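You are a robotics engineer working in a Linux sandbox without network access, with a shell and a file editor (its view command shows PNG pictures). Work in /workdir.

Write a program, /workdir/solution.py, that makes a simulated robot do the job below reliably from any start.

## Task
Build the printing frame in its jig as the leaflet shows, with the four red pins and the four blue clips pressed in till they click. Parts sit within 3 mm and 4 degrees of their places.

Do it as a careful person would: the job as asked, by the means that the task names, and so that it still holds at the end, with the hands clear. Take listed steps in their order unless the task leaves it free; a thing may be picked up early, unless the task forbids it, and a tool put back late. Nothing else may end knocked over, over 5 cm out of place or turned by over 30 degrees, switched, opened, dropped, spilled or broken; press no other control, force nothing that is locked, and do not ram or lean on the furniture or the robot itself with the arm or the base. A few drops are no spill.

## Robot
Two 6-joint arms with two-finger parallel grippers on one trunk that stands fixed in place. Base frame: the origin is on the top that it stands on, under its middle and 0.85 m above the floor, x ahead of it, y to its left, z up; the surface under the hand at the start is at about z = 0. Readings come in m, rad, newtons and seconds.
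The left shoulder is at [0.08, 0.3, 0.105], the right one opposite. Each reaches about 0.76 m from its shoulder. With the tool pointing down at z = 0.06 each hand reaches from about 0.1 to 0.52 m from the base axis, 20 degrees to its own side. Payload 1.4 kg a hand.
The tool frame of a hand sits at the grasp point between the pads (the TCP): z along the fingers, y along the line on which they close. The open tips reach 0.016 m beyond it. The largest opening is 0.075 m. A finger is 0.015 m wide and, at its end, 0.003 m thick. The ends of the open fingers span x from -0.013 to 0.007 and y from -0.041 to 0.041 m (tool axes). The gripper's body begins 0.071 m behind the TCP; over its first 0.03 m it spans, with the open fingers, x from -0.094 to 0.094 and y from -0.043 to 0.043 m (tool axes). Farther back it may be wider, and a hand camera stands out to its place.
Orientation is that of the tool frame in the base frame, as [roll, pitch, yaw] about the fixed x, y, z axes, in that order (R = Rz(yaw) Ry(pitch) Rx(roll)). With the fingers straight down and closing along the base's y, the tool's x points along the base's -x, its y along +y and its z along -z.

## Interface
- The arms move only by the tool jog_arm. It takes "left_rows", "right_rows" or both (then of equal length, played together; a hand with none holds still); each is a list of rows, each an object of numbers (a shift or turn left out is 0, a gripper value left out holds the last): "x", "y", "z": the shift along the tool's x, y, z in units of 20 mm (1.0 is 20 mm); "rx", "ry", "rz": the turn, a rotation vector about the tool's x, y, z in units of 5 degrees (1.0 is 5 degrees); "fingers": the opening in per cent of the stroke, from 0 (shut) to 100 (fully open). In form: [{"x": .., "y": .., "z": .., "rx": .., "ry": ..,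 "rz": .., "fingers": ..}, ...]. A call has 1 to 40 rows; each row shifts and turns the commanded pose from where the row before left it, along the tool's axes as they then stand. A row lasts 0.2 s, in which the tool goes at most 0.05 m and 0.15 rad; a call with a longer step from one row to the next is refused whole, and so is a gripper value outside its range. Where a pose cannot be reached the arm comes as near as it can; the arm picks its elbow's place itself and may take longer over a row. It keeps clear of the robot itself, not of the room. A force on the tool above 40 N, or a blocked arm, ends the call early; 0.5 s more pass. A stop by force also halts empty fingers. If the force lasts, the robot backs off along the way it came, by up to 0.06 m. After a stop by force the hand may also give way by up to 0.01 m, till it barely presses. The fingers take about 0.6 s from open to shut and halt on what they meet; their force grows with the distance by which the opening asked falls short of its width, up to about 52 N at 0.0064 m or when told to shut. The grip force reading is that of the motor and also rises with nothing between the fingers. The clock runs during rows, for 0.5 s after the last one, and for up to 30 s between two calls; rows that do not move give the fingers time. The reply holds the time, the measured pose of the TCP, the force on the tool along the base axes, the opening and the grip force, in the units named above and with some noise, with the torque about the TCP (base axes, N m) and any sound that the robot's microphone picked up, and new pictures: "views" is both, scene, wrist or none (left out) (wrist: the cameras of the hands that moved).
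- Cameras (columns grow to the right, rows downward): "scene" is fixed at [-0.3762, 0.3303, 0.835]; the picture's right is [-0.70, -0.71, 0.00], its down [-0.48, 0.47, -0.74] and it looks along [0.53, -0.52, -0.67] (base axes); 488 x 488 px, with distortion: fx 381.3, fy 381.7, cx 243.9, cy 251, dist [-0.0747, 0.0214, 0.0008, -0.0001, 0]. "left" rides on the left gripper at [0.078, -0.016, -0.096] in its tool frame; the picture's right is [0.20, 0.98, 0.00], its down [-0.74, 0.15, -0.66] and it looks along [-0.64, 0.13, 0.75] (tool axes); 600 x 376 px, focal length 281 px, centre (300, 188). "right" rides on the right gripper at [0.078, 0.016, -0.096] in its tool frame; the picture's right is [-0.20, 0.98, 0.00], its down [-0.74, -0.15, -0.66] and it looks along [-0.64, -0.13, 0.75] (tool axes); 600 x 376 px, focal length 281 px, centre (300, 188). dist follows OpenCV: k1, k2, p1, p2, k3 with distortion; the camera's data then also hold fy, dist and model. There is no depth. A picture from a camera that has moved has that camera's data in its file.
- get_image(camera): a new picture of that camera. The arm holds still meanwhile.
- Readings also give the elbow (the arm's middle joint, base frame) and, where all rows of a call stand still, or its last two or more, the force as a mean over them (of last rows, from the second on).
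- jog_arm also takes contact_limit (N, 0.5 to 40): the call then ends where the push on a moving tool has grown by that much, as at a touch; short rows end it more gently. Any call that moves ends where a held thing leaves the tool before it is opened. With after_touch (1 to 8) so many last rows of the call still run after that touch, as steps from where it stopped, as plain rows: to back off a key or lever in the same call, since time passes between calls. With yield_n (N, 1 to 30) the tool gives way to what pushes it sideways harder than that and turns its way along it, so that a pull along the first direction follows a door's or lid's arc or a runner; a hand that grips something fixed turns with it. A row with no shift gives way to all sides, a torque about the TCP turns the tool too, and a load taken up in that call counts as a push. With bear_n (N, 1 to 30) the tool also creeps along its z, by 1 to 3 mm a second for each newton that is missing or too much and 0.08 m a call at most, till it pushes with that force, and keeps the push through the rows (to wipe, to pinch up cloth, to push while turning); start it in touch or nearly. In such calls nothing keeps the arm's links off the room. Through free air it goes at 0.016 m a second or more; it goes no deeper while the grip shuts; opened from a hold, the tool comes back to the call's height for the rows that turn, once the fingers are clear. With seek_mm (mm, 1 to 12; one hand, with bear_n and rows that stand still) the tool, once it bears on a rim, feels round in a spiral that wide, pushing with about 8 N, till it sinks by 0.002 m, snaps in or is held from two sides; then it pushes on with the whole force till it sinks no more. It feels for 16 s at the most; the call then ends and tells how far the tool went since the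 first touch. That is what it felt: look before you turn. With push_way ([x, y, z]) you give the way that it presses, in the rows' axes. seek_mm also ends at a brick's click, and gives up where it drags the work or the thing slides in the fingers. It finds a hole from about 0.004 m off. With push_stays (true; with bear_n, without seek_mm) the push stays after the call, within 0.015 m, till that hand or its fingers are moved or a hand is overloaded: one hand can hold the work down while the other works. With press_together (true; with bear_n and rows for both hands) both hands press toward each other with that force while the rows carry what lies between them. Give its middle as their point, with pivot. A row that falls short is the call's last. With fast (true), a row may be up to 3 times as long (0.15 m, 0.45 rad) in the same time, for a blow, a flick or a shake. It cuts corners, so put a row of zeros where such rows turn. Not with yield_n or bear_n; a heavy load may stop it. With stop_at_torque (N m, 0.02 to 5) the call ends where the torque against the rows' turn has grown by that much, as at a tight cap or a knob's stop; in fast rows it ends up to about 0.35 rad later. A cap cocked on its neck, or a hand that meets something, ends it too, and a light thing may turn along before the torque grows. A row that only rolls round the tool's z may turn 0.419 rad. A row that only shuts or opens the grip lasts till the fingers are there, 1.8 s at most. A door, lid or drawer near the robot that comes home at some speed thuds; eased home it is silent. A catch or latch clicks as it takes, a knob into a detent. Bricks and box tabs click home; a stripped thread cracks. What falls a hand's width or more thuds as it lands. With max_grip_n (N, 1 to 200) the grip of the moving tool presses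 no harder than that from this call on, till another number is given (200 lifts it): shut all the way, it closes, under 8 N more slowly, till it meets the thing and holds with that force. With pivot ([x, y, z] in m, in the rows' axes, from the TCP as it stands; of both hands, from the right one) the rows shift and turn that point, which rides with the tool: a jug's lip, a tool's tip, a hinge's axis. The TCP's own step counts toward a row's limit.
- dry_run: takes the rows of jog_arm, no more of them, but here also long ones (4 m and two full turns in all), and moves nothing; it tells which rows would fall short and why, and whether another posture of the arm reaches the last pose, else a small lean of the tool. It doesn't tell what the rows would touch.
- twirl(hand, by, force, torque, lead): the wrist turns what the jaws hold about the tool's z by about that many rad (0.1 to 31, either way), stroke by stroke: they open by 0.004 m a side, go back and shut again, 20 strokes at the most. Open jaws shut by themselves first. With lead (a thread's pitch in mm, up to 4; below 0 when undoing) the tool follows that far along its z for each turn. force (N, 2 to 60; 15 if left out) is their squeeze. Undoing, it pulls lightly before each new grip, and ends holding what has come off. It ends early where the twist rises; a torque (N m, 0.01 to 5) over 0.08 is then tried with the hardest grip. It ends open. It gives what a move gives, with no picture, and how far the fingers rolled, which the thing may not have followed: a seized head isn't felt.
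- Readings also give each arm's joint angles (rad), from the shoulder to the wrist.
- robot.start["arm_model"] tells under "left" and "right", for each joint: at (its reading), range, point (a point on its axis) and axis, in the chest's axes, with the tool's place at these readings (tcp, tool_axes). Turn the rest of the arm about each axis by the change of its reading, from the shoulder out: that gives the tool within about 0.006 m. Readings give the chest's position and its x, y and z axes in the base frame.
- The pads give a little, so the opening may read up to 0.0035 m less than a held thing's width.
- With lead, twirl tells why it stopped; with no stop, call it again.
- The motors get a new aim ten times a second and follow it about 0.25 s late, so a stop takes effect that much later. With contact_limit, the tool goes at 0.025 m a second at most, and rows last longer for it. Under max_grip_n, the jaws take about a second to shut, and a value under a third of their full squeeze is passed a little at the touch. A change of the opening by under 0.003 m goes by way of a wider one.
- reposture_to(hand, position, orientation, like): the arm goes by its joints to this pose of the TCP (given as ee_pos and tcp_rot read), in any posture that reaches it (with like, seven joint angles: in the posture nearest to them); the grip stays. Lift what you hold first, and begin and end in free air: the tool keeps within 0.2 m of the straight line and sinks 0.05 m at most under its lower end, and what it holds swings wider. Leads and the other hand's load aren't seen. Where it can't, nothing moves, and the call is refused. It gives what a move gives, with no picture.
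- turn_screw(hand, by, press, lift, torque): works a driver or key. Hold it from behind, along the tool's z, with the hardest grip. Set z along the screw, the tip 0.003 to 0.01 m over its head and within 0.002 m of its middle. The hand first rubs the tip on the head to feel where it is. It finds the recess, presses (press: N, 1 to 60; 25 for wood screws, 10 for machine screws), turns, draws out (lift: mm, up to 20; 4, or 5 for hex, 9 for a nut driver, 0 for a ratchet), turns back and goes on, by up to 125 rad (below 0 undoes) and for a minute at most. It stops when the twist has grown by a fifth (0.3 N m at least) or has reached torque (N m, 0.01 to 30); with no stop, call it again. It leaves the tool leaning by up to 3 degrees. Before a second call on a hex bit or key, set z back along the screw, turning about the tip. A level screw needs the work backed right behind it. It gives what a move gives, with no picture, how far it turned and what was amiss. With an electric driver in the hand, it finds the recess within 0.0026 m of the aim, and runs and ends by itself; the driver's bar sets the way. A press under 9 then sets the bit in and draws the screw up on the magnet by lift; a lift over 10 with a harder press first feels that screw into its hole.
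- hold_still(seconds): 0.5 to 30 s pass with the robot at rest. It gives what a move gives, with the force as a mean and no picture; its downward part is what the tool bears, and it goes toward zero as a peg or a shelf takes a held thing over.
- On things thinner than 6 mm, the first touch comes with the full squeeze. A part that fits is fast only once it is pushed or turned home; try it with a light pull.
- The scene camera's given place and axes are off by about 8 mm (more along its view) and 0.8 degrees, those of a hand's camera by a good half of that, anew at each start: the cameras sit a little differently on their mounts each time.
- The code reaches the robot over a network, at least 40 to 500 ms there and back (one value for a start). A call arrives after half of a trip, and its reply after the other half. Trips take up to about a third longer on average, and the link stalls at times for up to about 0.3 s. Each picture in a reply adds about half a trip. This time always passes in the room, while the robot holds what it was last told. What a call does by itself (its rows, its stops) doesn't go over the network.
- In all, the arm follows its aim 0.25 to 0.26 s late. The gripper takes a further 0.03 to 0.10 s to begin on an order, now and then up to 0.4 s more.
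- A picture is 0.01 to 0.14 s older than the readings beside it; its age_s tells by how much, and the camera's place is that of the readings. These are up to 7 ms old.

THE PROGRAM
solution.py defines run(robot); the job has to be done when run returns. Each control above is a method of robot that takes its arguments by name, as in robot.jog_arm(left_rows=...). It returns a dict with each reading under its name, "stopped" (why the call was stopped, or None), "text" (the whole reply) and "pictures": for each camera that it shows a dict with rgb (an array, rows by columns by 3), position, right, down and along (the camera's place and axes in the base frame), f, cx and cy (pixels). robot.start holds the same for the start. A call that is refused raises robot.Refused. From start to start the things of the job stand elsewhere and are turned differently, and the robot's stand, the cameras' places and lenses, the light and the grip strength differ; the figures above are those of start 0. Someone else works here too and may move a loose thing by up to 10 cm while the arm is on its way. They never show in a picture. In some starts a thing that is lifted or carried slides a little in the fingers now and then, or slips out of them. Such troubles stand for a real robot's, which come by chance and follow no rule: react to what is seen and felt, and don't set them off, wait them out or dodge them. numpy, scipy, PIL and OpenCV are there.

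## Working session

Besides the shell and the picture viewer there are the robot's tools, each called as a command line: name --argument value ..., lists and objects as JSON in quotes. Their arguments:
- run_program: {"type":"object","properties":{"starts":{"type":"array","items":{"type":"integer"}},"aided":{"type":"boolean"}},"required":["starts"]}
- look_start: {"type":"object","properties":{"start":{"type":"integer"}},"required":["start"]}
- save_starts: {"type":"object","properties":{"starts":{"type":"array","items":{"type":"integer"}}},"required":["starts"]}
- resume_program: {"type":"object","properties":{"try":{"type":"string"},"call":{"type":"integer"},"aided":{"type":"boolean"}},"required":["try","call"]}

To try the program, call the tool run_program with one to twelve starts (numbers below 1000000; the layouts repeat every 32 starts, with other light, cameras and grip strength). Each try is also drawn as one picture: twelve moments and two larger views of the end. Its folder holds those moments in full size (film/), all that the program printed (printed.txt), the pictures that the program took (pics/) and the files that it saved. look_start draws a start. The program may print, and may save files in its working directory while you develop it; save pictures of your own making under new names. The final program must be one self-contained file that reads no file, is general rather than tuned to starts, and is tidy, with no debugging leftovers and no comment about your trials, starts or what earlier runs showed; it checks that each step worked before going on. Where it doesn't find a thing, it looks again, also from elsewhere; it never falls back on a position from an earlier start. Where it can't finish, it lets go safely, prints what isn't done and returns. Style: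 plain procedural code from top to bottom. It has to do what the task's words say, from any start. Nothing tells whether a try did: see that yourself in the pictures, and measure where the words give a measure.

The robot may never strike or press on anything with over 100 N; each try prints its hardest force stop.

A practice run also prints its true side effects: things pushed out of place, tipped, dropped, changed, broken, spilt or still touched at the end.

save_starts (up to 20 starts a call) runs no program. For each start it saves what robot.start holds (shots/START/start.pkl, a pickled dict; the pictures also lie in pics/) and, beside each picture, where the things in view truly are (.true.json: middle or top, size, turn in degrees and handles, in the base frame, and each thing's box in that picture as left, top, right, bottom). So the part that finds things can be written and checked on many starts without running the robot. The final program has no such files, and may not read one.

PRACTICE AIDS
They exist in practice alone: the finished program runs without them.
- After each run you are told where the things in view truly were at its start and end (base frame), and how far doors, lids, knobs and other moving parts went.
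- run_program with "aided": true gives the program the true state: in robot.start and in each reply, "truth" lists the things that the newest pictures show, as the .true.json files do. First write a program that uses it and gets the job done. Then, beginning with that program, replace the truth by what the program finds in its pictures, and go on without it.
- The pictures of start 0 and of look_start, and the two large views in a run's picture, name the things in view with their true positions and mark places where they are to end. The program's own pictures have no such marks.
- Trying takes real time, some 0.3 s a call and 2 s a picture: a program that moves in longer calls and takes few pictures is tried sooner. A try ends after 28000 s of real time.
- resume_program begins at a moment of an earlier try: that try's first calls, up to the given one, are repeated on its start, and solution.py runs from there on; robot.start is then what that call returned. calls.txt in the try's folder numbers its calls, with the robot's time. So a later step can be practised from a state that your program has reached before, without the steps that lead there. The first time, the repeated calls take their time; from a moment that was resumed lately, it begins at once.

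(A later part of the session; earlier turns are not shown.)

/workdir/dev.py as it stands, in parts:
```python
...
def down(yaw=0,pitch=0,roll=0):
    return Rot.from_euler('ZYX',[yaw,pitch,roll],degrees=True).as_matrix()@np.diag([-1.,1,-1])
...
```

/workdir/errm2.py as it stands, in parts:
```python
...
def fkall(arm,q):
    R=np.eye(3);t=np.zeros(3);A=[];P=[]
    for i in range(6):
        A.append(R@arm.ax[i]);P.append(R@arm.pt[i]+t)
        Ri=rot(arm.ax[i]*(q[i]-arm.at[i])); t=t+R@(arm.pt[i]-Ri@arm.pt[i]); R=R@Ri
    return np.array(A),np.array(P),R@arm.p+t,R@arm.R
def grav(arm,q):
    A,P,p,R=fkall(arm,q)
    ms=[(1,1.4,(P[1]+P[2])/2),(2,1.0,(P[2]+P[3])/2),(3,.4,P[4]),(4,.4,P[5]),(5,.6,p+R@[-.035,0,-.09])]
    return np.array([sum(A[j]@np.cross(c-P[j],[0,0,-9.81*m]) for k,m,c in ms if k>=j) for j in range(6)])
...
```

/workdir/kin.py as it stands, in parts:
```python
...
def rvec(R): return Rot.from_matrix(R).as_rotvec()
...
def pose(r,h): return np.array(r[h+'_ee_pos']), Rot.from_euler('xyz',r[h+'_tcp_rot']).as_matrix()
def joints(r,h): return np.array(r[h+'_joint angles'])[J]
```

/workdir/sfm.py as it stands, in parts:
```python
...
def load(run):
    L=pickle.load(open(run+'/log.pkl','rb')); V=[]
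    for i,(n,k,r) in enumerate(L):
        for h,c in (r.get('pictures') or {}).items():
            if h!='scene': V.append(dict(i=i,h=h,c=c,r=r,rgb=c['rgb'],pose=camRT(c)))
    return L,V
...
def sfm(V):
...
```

```bash
cd /workdir; python3 - <<'E'
from errm2 import *
for run in(0,1,2):
  L=pickle.load(open(f'runs/006_start{run}/log.pkl','rb'))
  for h in('right','left'):
    arm=Arm(L[0][2],h); T=[];D=[];G=[];S=[];qp=None;Jn=[]
    for n,k,r in L[1:]:
        if k['cmd'][0]!=h: continue
        q=joints(r,h); p,R,Jm=arm.fk(q,True); T.append(Jm.T@np.r_[r[h+'_force'],r[h+'_torque']]); D.append(q-k['q']); G.append(grav(arm,q))
        S.append(np.zeros(6) if qp is None else k['q']-qp); qp=k['q']
        pm,Rm=pose(r,h); Jn.append(np.r_[pm-p,rvec(Rm@R.T)])
    T,D,G,S=map(np.array,(T,D,G,S)); o=[]
    for j in range(6):
        A=np.c_[T[:,j],np.ones(len(T))]; c=np.linalg.lstsq(A,D[:,j],rcond=None)[0]; m=abs(S[:,j])>.09
        B=np.c_[-np.sign(S[m,j]),np.ones(m.sum())]; b=np.linalg.lstsq(B,D[m,j],rcond=None)[0]
        o.append('K%5.1f o%4.1f r%4.1f|b%4.1f o%4.1f r%3.1f'%(1/c[0],c[1]*1e3,(A@c-D[:,j]).std()*1e3,b[0]*1e3,b[1]*1e3,(B@b-D[m,j]).std()*1e3))
    print(run,h,'\n   '.join(['',' || '.join(o[:3]),' || '.join(o[3:])]),(np.std(Jn,0)*1e3).round(2))
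for i in(0,5,9,20):
    s=pickle.load(open(f'shots/{i}/start.pkl','rb'))
    for h in('left','right'):
        A,P,p,R=fkall(Arm(s,h),np.array([0,0,np.pi/2,np.pi/2,np.pi/2,0])); print(P[:,[0,2]].ravel(),p)
E
```

```text
0 right 
   K 56.1 o 0.3 r 7.1|b 8.0 o 1.0 r3.3 || K-28.4 o 5.2 r15.7|b22.6 o 2.6 r6.4 || K 61.8 o-0.2 r 7.7|b19.8 o 3.6 r5.4
   K-146.2 o 1.7 r21.0|b23.7 o-0.5 r2.4 || K 40.3 o-1.0 r18.0|b18.4 o-0.0 r2.4 || K 19.6 o 0.8 r13.9|b14.1 o 1.2 r3.0 [0.21 0.2  0.33 0.91 1.15 1.01]
0 left 
   K 58.3 o 0.1 r 6.0|b 7.1 o 0.5 r2.8 || K-28.3 o 1.6 r20.0|b25.9 o 2.6 r6.4 || K 73.5 o 1.1 r 9.7|b17.1 o 4.3 r6.2
   K-175.9 o 0.1 r16.3|b17.7 o-0.8 r4.5 || K 37.6 o 2.4 r17.2|b18.4 o 1.2 r1.6 || K 17.8 o 1.8 r16.6|b18.3 o-0.6 r2.5 [0.26 0.23 0.26 0.98 1.16 0.9 ]
1 right 
   K 54.6 o-0.6 r 7.1|b 8.3 o-0.0 r2.6 || K-26.7 o 6.3 r13.8|b21.4 o 3.9 r5.0 || K 72.3 o-2.2 r 6.3|b17.0 o-0.4 r4.2
   K-110.3 o 1.6 r19.8|b21.5 o 0.6 r2.5 || K 69.4 o-1.4 r17.0|b17.5 o-0.3 r1.9 || K 20.7 o 0.8 r15.1|b16.0 o 1.2 r2.5 [0.23 0.22 0.27 0.85 1.07 0.97]
1 left 
   K 78.4 o-0.1 r 6.9|b 7.7 o 0.4 r2.5 || K-31.2 o 7.5 r18.1|b25.7 o 5.9 r5.5 || K 81.5 o-3.0 r 9.3|b17.5 o-0.8 r5.4
   K-206.9 o 2.7 r15.0|b16.0 o 1.7 r3.8 || K 43.0 o 2.8 r16.8|b17.4 o 1.6 r2.0 || K 32.5 o 2.7 r13.4|b14.2 o 0.6 r2.1 [0.23 0.22 0.27 0.93 1.06 0.79]
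2 right 
   K 98.2 o 1.1 r 5.6|b 5.5 o 1.6 r3.2 || K-25.5 o 7.3 r12.5|b20.4 o 3.8 r6.8 || K 64.5 o-1.7 r 7.7|b17.3 o 1.2 r6.8
   K-130.1 o 2.4 r18.1|b19.7 o 0.2 r3.3 || K 21.8 o 0.1 r18.7|b20.1 o 0.3 r2.2 || K 12.9 o 1.2 r16.4|b17.6 o 1.7 r3.3 [0.24 0.27 0.23 0.92 0.92 1.05]
2 left 
   K140.8 o-0.3 r 5.0|b 4.6 o-0.2 r2.2 || K-34.8 o 2.0 r19.6|b23.2 o 2.1 r5.2 || K 74.6 o 1.6 r 8.1|b15.7 o 4.2 r5.6
   K-200.2 o 0.7 r16.4|b17.6 o-0.4 r4.1 || K 61.9 o 1.7 r18.8|b19.8 o 1.0 r2.3 || K 22.5 o 2.1 r15.5|b16.4 o-0.7 r2.3 [0.26 0.28 0.3  0.83 1.18 0.84]
[0.06   0.0641 0.08   0.105  0.08   0.369  0.325  0.4291 0.3645 0.355  0.325  0.3198] [0.281  0.3    0.1888]
[0.06   0.0641 0.08   0.105  0.08   0.369  0.325  0.429  0.3645 0.355  0.325  0.3197] [ 0.281  -0.3     0.1887]
[0.06   0.0641 0.08   0.105  0.08   0.369  0.325  0.429  0.3644 0.355  0.325  0.3197] [0.281  0.3    0.1887]
[0.06   0.0641 0.08   0.105  0.08   0.369  0.325  0.4291 0.3645 0.355  0.325  0.3198] [ 0.281  -0.3     0.1887]
[0.06   0.0641 0.08   0.105  0.08   0.369  0.325  0.429  0.3645 0.355  0.325  0.3197] [0.281  0.3    0.1887]
[0.06   0.0641 0.08   0.105  0.08   0.369  0.325  0.429  0.3645 0.355  0.325  0.3197] [ 0.281  -0.3     0.1888]
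[0.06   0.0641 0.08   0.105  0.08   0.3691 0.325  0.429  0.3644 0.3551 0.325  0.3197] [0.281  0.3001 0.1887]
[0.06   0.0641 0.08   0.105  0.08   0.369  0.325  0.429  0.3645 0.355  0.325  0.3197] [ 0.281  -0.3     0.1887]
```

```bash
cd /workdir; mkdir -p src; cat > src/00_head.py <<'E'
"""Builds the printing frame in its jig: long bars, short bars, pins, mesh panel, clips.

The arms' readings are some degrees off, so each arm first calibrates itself and its camera
on the jig. Parts are found by colour, measured by fitting their edges in the hand cameras,
and measured again in the fingers before they are set down.

Poses are 4 x 4 matrices in the base frame, lengths are in metres unless MM is beside them.
A part's own frame has x along it, y toward its rebate and z up from its underside.
"""
import itertools
from types import SimpleNamespace

import cv2
import numpy as np
from scipy.spatial import ConvexHull
from scipy.spatial.transform import Rotation

MM = 0.001
DEG = np.pi / 180


class Stuck(Exception):
    """A step failed for good."""


# ---------------------------------------------------------------- poses

def pose(shift=(0, 0, 0), turn=(0, 0, 0)):
    result = np.eye(4)
    result[:3, :3] = cv2.Rodrigues(np.array(turn, float))[0]
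    result[:3, 3] = shift
    return result


def flat_pose(x, y, z, yaw=0.0):
    return pose((x, y, z), (0, 0, yaw))


def inverse(frame):
    result = np.eye(4)
    result[:3, :3] = frame[:3, :3].T
    result[:3, 3] = -frame[:3, 3] @ frame[:3, :3]
    return result


def between(start, end):
    """Shift and turn from one pose to another, in the axes of the first."""
    step = inverse(start) @ end
    return np.r_[step[:3, 3], Rotation.from_matrix(step[:3, :3]).as_rotvec()]


def nudged(frame, step):
    return frame @ pose(step[:3], step[3:6])


def raised(frame, height):
    return pose((0, 0, height)) @ frame


def placed(frame, points):
    return np.asarray(points, float) @ frame[:3, :3].T + frame[:3, 3]


def yaw_of(frame):
    return np.arctan2(frame[1, 0], frame[0, 0])


def tilt_of(frame):
    return np.arccos(np.clip(frame[2, 2], -1, 1))


def length(vector):
    return np.linalg.norm(vector, axis=-1)


E
cat > src/10_shapes.py <<'E'
# ---------------------------------------------------------------- shapes

def box(x0, x1, y0, y1, z0, z1):
    return np.sort(np.array([(x0, y0, z0), (x1, y1, z1)], float), axis=0) * MM


def box_corners(block):
    return np.array(list(itertools.product(*block.T)))


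def lathe(x, y, profile, sides=36):
    """Points of an upright round body, from (height, radius) pairs."""
    angles = np.arange(sides) * 2 * np.pi / sides
    return np.array([(x + r * np.cos(a), y + r * np.sin(a), z)
                     for z, r in profile for a in angles]) * MM


def walls_of(points):
    """The planes that bound a convex body, as rows (normal, offset)."""
    return np.unique(ConvexHull(points).equations.round(6), axis=0)


def within(points, blocks):
    return np.any([((points > b[0]) & (points < b[1])).all(1) for b in blocks], axis=0)


def face_rims(blocks, pitch):
    """Samples on the rims of the open faces of joined boxes: point, way into the face, normal."""
    axes, samples, hair = np.eye(3), [], 0.1 * MM
    for block, (up, across, along), top, side in itertools.product(
            blocks, itertools.permutations(range(3)), (0, 1), (0, 1)):
        count = max(1, round((block[1, along] - block[0, along]) / pitch))
        points = np.zeros((count, 3))
        points[:, up], points[:, across] = block[top, up], block[side, across]
        points[:, along] = np.linspace(block[0, along], block[1, along], 2 * count + 1)[1::2]
        normal, inward = axes[up] * (2 * top - 1), axes[across] * (1 - 2 * side)
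        covered = within(points + hair * (normal + inward), blocks)
        goes_on = within(points - hair * (normal + inward), blocks)
        walled = within(points + hair * (normal - inward), blocks)
        samples += [(p, inward, normal) for p in points[~covered & (walled | ~goes_on)]]
    return samples


def hole_rim(x, y, z, radius, up):
    ways = lathe(0, 0, [(0, 1)], 20) / MM
    return [((np.array([x, y, z]) + radius * way) * MM, way, np.array([0, 0, up])) for way in ways]


def make_shape(key, blocks=(), rims=(), rounds=(), round_sign=1, solids=()):
    """key weighs red, green and blue so that the part's upper faces outshine what is round them."""
    solids = [box_corners(b) for b in blocks] + list(solids)
    return SimpleNamespace(key=key, rims=np.array(rims).reshape(-1, 3, 3), rounds=rounds,
                           round_sign=round_sign, corners=np.vstack(solids),
                           solids=[walls_of(s) for s in solids])


PLATE, STOP_TOP, BAR_HEIGHT, LAP, REBATE_FLOOR = 16, 25, 24, 12, 20
PEGS = [(x, 4) for x in (-68, -32, 32, 68)]
PEG_PROFILE = [(24, 3), (29.5, 3), (32, 1.8)]
PIN_SHAFT = [(0, 2.5), (3, 4), (22, 4)]
PIN_HEAD = [(22, 8.2), (23, 9), (32, 9), (33, 8.2)]
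SIGNS = list(itertools.product((1, -1), repeat=2))


def jig_shape():
    stops, rims = [], []
    for sx, sy in SIGNS:
        for (x0, x1, y0, y1), ramp_side in (((133.5, 141, 71.5, 111), (sx, 0, 0)),
                                            ((90, 131, 103.5, 111), (0, sy, 0)),
                                            ((65.5, 94, 58.5, 66.5), (0, -sy, 0))):
            stops.append(box(sx * x0, sx * x1, sy * y0, sy * y1, PLATE, STOP_TOP))
            rims += [r for r in face_rims(stops[-1:], 3 * MM)
                     if r[2][2] > 0 and r[1] @ ramp_side < 0.5]
    return make_shape((0, 1, 0), stops + [box(-145, 145, -115, 115, 0, PLATE)], rims)


def long_bar_shape():
    blocks = [box(-130, 130, -15, 15, 0, LAP), box(-99, 99, -15, 15, LAP, REBATE_FLOOR),
              box(-99, 99, -15, 9, REBATE_FLOOR, BAR_HEIGHT)]
    rims = face_rims(blocks, 3 * MM)
    for x in (-115, 115):
        rims += hole_rim(x, 0, LAP, 4.5, 1) + hole_rim(x, 0, 0, 4.5, -1)
    return make_shape((1, 0, -1), blocks, rims, [lathe(x, y, PEG_PROFILE) for x, y in PEGS], -1,
                      [lathe(x, y, [(24, 2.8), (32, 1.6)], 6) for x, y in PEGS])


def short_bar_shape():
    blocks = [box(-69, 69, -15, 15, 0, REBATE_FLOOR), box(-69, 69, -15, 9, REBATE_FLOOR, BAR_HEIGHT),
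              box(69, 100, -15, 15, LAP, BAR_HEIGHT), box(-69, -100, -15, 15, LAP, BAR_HEIGHT)]
    rims = face_rims(blocks, 3 * MM)
    for x in (-85, 85):
        rims += hole_rim(x, 0, BAR_HEIGHT, 4.5, 1) + hole_rim(x, 0, LAP, 4.5, -1)
    return make_shape((1, 0, -1), blocks, rims)


def mesh_shape():
    rim = [box(-98, 98, 61 * s, 75 * s, 0, 3) for s in (1, -1)]
    rim += [box(91 * s, 105 * s, -68, 68, 0, 3) for s in (1, -1)]
    rim += [box(92 * s, 104 * s, -30, 30, 3, 15) for s in (1, -1)]
    return make_shape((0, 0, 1), rim + [box(-91, 91, -61, 61, 0.5, 1)], face_rims(rim, 4 * MM))


def clip_shape():
    blocks = [box(-30, 30, -11, 11, 0, 10)]
    rims = face_rims(blocks, 2 * MM)
    for x in (-18, 18):
        rims += hole_rim(x, 0, 10, 3.75, 1) + hole_rim(x, 0, 0, 3.75, -1)
    return make_shape((-1, 0, 1), blocks, rims)


def pin_shape():
    return make_shape((1, -1, 0), rounds=[lathe(0, 0, PIN_SHAFT), lathe(0, 0, PIN_HEAD)],
                      solids=[lathe(0, 0, [(0, 2.3), (22, 3.8)], 8), lathe(0, 0, [(22.2, 8), (32.8, 8)], 12)])


SHAPES = {"jig": jig_shape(), "long bar": long_bar_shape(), "short bar": short_bar_shape(),
          "mesh": mesh_shape(), "clip": clip_shape(), "pin": pin_shape()}


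E
cat > src/30_edges.py <<'E'
# ---------------------------------------------------------------- fitting shapes to pictures

def project(view, points):
    """Pixel (as an array index) and depth of points in the base frame."""
    local = (points - view.camera[:3, 3]) @ view.camera[:3, :3]
    depth = np.maximum(local[..., 2], 1e-3)
    return local[..., :2] / depth[..., None] * view.focal + view.centre, depth


def in_picture(view, pixels, border):
    size = np.array(view.rgb.shape[1::-1])
    return ((pixels > border) & (pixels < size - 1 - border)).all(-1)


def sample(image, pixels):
    grid = pixels.astype(np.float32)
    return cv2.remap(image, grid[..., 0], grid[..., 1], cv2.INTER_LINEAR, borderMode=cv2.BORDER_REPLICATE)


def key_image(view, key):
    if key not in view.keyed:
        view.keyed[key] = cv2.GaussianBlur(view.rgb.astype(np.float32) @ np.float32(key), (0, 0), 0.7)
    return view.keyed[key]


def hidden(eye, points, frame, solids, grow):
    """Which points lie behind one of the convex solids, each grown by so much."""
    back = inverse(frame)
    eye, rays = placed(back, eye), placed(back, points) - placed(back, eye)
    result = np.zeros(len(points), bool)
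    for walls in solids:
        slope = rays @ walls[:, :3].T + 1e-12
        reach = (grow - walls[:, 3] - walls[:, :3] @ eye) / slope
        enter = np.where(slope < 0, reach, 0).max(1)
        result |= enter < np.where(slope > 0, reach, 1).min(1)
    return result


def round_outline(view, frame, body):
    """Points on a round body's outline, with the outline's direction, in the body's frame."""
    pixels, _ = project(view, placed(frame, body))
    ring = cv2.convexHull(pixels.astype(np.float32), returnPoints=False)[:, 0]
    loop = np.r_[ring, ring[0]]
    way = np.r_[0, np.cumsum(length(np.diff(pixels[loop], axis=0)))]
    marks = np.linspace(0, way[-1], int(np.clip(way[-1] / 3, 10, 60)), endpoint=False)
    points, ahead, behind = (np.column_stack([np.interp(marks + lead, way, c, period=way[-1]) for c in body[loop].T])
                             for lead in (0, 0.7, -0.7))
    return points, ahead - behind, body.mean(0) - points


def visible_edges(view, shape, frame, others):
    """Edge samples that the view should show: points in the part's frame, and picture normals."""
    eye = view.camera[:3, 3]
    points, inward, normals = shape.rims.transpose(1, 0, 2)
    sight = placed(inverse(frame), eye) - points
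    lit = (normals @ frame[2, :3] > 0.6) & ((normals * sight).sum(1) > 0.15 * length(sight))
    groups = [(points[lit], np.cross(normals, inward)[lit], inward[lit])]
    for body in shape.rounds:
        points, along, inward = round_outline(view, frame, body)
        pixels, _ = project(view, placed(frame, points))
        alone = np.ones(len(points), bool)
        for other in shape.rounds:
            if other is not body:
                hull = cv2.convexHull(project(view, placed(frame, other))[0].astype(np.float32))
                alone &= [cv2.pointPolygonTest(hull, tuple(map(float, p)), True) < -1.5 for p in pixels]
        groups.append((points[alone], along[alone], shape.round_sign * inward[alone]))
    points, along, inward = (np.vstack(g) for g in zip(*groups))
    world = placed(frame, points)
    pixels, depth = project(view, world)
    along, inward = (project(view, placed(frame, points + w / (length(w)[:, None] + 1e-12) * 1e-4))[0] - pixels
                     for w in (along, inward))
    normals = along[:, ::-1] * (1, -1) / (length(along)[:, None] + 1e-12)
    normals *= np.sign((normals * inward).sum(1))[:, None]
    seen = in_picture(view, pixels, 3) & (depth > 0.03)
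    seen[seen] = ~hidden(eye, world[seen], frame, shape.solids, -0.1 * MM)
    seen[seen] = ~hidden(eye, world[seen], view.tool, view.hand, view.hand_doubt)
    for other in others:
        seen[seen] = ~hidden(eye, world[seen], other.pose, other.shape.solids, -0.1 * MM)
    return points[seen], normals[seen]


def find_edges(image, pixels, normals, reach):
    """How far along each normal the nearest strong rise lies, in pixels, and its trust (0 to 1)."""
    steps = np.arange(-np.ceil(reach) - 1.5, np.ceil(reach) + 1.6, 0.5)
    line = pixels[:, None] + normals[:, None] * steps[:, None]
    side = normals[:, None, ::-1] * (1, -1)
    profile = sum(sample(image, line + s * side) for s in (-1.2, 0, 1.2)) / 3
    rise, steps = (profile[:, 4:] - profile[:, :-4]) / 2, steps[2:-2]
    peak = (rise[:, 1:-1] >= rise[:, :-2]) & (rise[:, 1:-1] > rise[:, 2:])
    score = np.where(peak, np.sqrt(np.maximum(rise[:, 1:-1], 0)), 0) * np.exp(-(steps[1:-1] / reach) ** 2)
    rows, best = np.arange(len(rise)), score.argmax(1) + 1
    before, top, after = (rise[rows, best + k] for k in (-1, 0, 1))
    fine = np.clip((after - before) / np.maximum(2 * top - before - after, 1e-3) / 2, -0.5, 0.5)
    trust = np.clip((top - 2.5) / 6, 0, 1) * (score.max(1) > 0)
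    return steps[best] + 0.5 * fine, trust


def edge_terms(view, key, frame, points, normals, reach):
    """Misfit of each edge sample, its trust, and its slope for a step of the part and for glare."""
    world = placed(frame, points)
    pixels, depth = project(view, world)
    misfit, trust = find_edges(key_image(view, key), pixels, normals, reach)
    lean = -(normals * (pixels - view.centre)).sum(1)
    pull = np.c_[normals * view.focal, lean] / depth[:, None] @ view.camera[:3, :3].T @ frame[:3, :3]
    return misfit, trust, np.c_[pull, np.cross(points, pull), -np.ones(len(points))]


def fit(shape, views, guess, doubt, reach=8, others=(), start=None):
    """Fits a shape's edges to the views. doubt is the spread round the guess in the shape's axes.

    The result has the pose, its information matrix, the number of edge samples that were found
    where they belong (hits) and their share of all that should show (quality).
    """
    frame, glare = guess if start is None else start, 0.0
    prior = np.diag(1 / np.r_[doubt, 0.3] ** 2)
    result = SimpleNamespace(pose=frame, information=prior[:6, :6] * 0, hits=0, shown=0, quality=0.0)
    for turn, width in enumerate(np.r_[np.geomspace(max(reach, 2), 2, 5), 2, 2]):
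        if turn % 2 == 0:
            edges = [(view, visible_edges(view, shape, frame, others)) for view in views]
        terms = [edge_terms(view, shape.key, frame, *e, width) for view, e in edges if len(e[0])]
        if not terms:
            return result
        misfit, trust, slope = (np.concatenate(t) for t in zip(*terms))
        step = np.r_[np.zeros(6), glare]
        pull = prior @ np.r_[between(frame, guess), 0]
        for scale in width * np.array([0.8, 0.5, 0.3, 0.25]):
            weight = trust / (1 + ((misfit - slope @ step) / scale) ** 2) ** 2 / (0.5 * width) ** 2
            information = slope.T @ (slope * weight[:, None])
            step = np.linalg.solve(information + prior, slope.T @ (weight * misfit) + pull)
        frame, glare = nudged(frame, step), step[6]
    hits = trust @ (np.abs(misfit - slope @ step) < 0.9)
    information = information[:6, :6] - np.outer(information[6, :6], information[6, :6]) / (information + prior)[6, 6]
    return SimpleNamespace(pose=frame, information=information, hits=hits, shown=len(trust),
                           quality=hits / len(trust), glare=glare)


E
cat > dbg.py <<'E'
import glob,pickle,sys,cv2,numpy as np
np.set_printoptions(precision=4,suppress=True,linewidth=170)
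for _f in sorted(glob.glob('/workdir/src/[0-8]*.py')): exec(compile(open(_f).read(),_f,'exec'))
def draw(view,items,others=(),s=3,crop=True,pad=25):
    im=cv2.resize(view.rgb[...,::-1],None,fx=s,fy=s,interpolation=cv2.INTER_CUBIC); A=[]
    for shape,T in items:
        p,n=visible_edges(view,shape,T,others)
        if not len(p): continue
        px,_=project(view,placed(T,p)); m,t=find_edges(key_image(view,shape.key),px,n,2); A.append(px)
        for a,mm,tt in zip(px,m,t):
            c=(0,255,0) if tt>.5 and abs(mm)<.9 else (255,0,255) if tt>.5 else (255,255,0)
            cv2.circle(im,tuple(((a+.5)*s*16-8).astype(int)),20,c,-1,cv2.LINE_AA,4)
    if crop and A:
        A=np.vstack(A); lo=np.maximum(A.min(0)-pad,0).astype(int)*s; hi=(A.max(0)+pad).astype(int)*s; im=im[lo[1]:hi[1],lo[0]:hi[0]]
    return im
def sheet(ims,out='/workdir/v/a.png',W=1800):
    rows=[[]];w=0
    for i in ims:
        i=i[:,:W]
        if w+i.shape[1]>W: rows.append([]);w=0
        rows[-1].append(i);w+=i.shape[1]
    R=[]
    for r in rows:
        H=max(i.shape[0] for i in r); a=np.hstack([cv2.copyMakeBorder(i,0,H-i.shape[0],0,0,0) for i in r]); R.append(cv2.copyMakeBorder(a,0,2,0,W-a.shape[1],0))
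    cv2.imwrite(out,np.vstack(R))
E
cat > t1.py <<'E'
from dbg import *
import sfm,time
L,V=sfm.load('runs/006_start1'); S=pickle.load(open('runs/006_start1/sfm2.pkl','rb'))
def hand(g):
    o=[]
    for s in(1,-1):
        P=np.array([(7.7,0,16),(7.7,3,16),(-3,0,16),(-3,3,16),(8,0,-62),(8,26,-62),(6,25,-49),(-55,0,-55),(-55,22,-55)])*MM
        o.append(walls_of((P+[0,g/2,0])*[1,s,1]))
    return o+[walls_of(box_corners(box(-90,12,-60,60,-100,-62)))]
views=[]
for i,v in enumerate(V):
    if S['cnt'][i]<60: continue
    cam=np.eye(4);cam[:3,:3]=S['R'][i];cam[:3,3]=S['P'][i]*1.002
    p,R=sfm.pose(v['r'],v['h']); pc,Rc=v['pose']; M=np.eye(4);M[:3,:3]=Rc.T@R;M[:3,3]=Rc.T@(p-pc)
    views.append(SimpleNamespace(rgb=v['rgb'],camera=cam,tool=cam@M,focal=280.9,centre=np.array([299.5,187.5]),keyed={},hand=hand(v['r'][v['h']+'_finger_gap']),hand_doubt=.004,h=v['h']))
G={'jig':flat_pose(.3095,-.0565,0,89.1*DEG),'long bar':flat_pose(.2397,-.371,.008,86.5*DEG),'short bar':flat_pose(.398,-.275,.008,176.5*DEG),'clip':flat_pose(.334,-.457,.008,-8*DEG),'mesh':flat_pose(.429,.2365,.008,89*DEG),'pin':flat_pose(.228,.208,0)}
if __name__=='__main__':
  ims=[]
  for k,T in G.items():
    sh=SHAPES[k]; vs=[v for v in views if project(v,T[:3,3])[1]<.32 and in_picture(v,project(v,T[:3,3])[0],10)]
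    t=time.time(); r=fit(sh,vs,T,[.005]*3+[.03]*3,8)
    print(k,len(vs),r.pose[:3,3]*1000,yaw_of(r.pose)/DEG,tilt_of(r.pose)/DEG,r.quality,r.glare,time.time()-t); G[k]=r.pose
    vs.sort(key=lambda v:-len(visible_edges(v,sh,r.pose,())[0])/project(v,T[:3,3])[1]); ims.append(draw(vs[0],[(sh,r.pose)],s=2 if k in('jig','mesh') else 3 if 'bar' in k else 6,pad=10))
  sheet(ims); pickle.dump(G,open('g1.pkl','wb'))
E
export OMP_NUM_THREADS=1; python3 t1.py
```

```text
jig 40 [309.7283 -56.3704   0.0064] 89.06224847489392 0.04829819687064624 0.9828543 0.09911254379046015 0.19956755638122559
long bar 11 [ 240.0028 -371.2801    7.8714] 86.3110555191366 1.0625143438480438 0.80332434 0.21913766992224332 0.1187434196472168
short bar 27 [ 399.155  -276.4049    7.568 ] 176.30034346486605 0.10090909384130455 0.7879643 0.3000770415944181 0.13740897178649902
clip 20 [ 334.3768 -457.0405    7.7806] -9.21326699498732 2.2215084197456334 0.957007 0.5627591432138855 0.08402872085571289
mesh 19 [429.7314 236.6483   8.3659] 89.04697441936135 0.03990966458550105 0.85781646 0.14595209119015928 0.13599896430969238
pin 6 [227.2214 209.2409   0.3603] -0.04881660920164586 0.7707807684709811 0.865826 -0.21434694855903408 0.0372467041015625
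```

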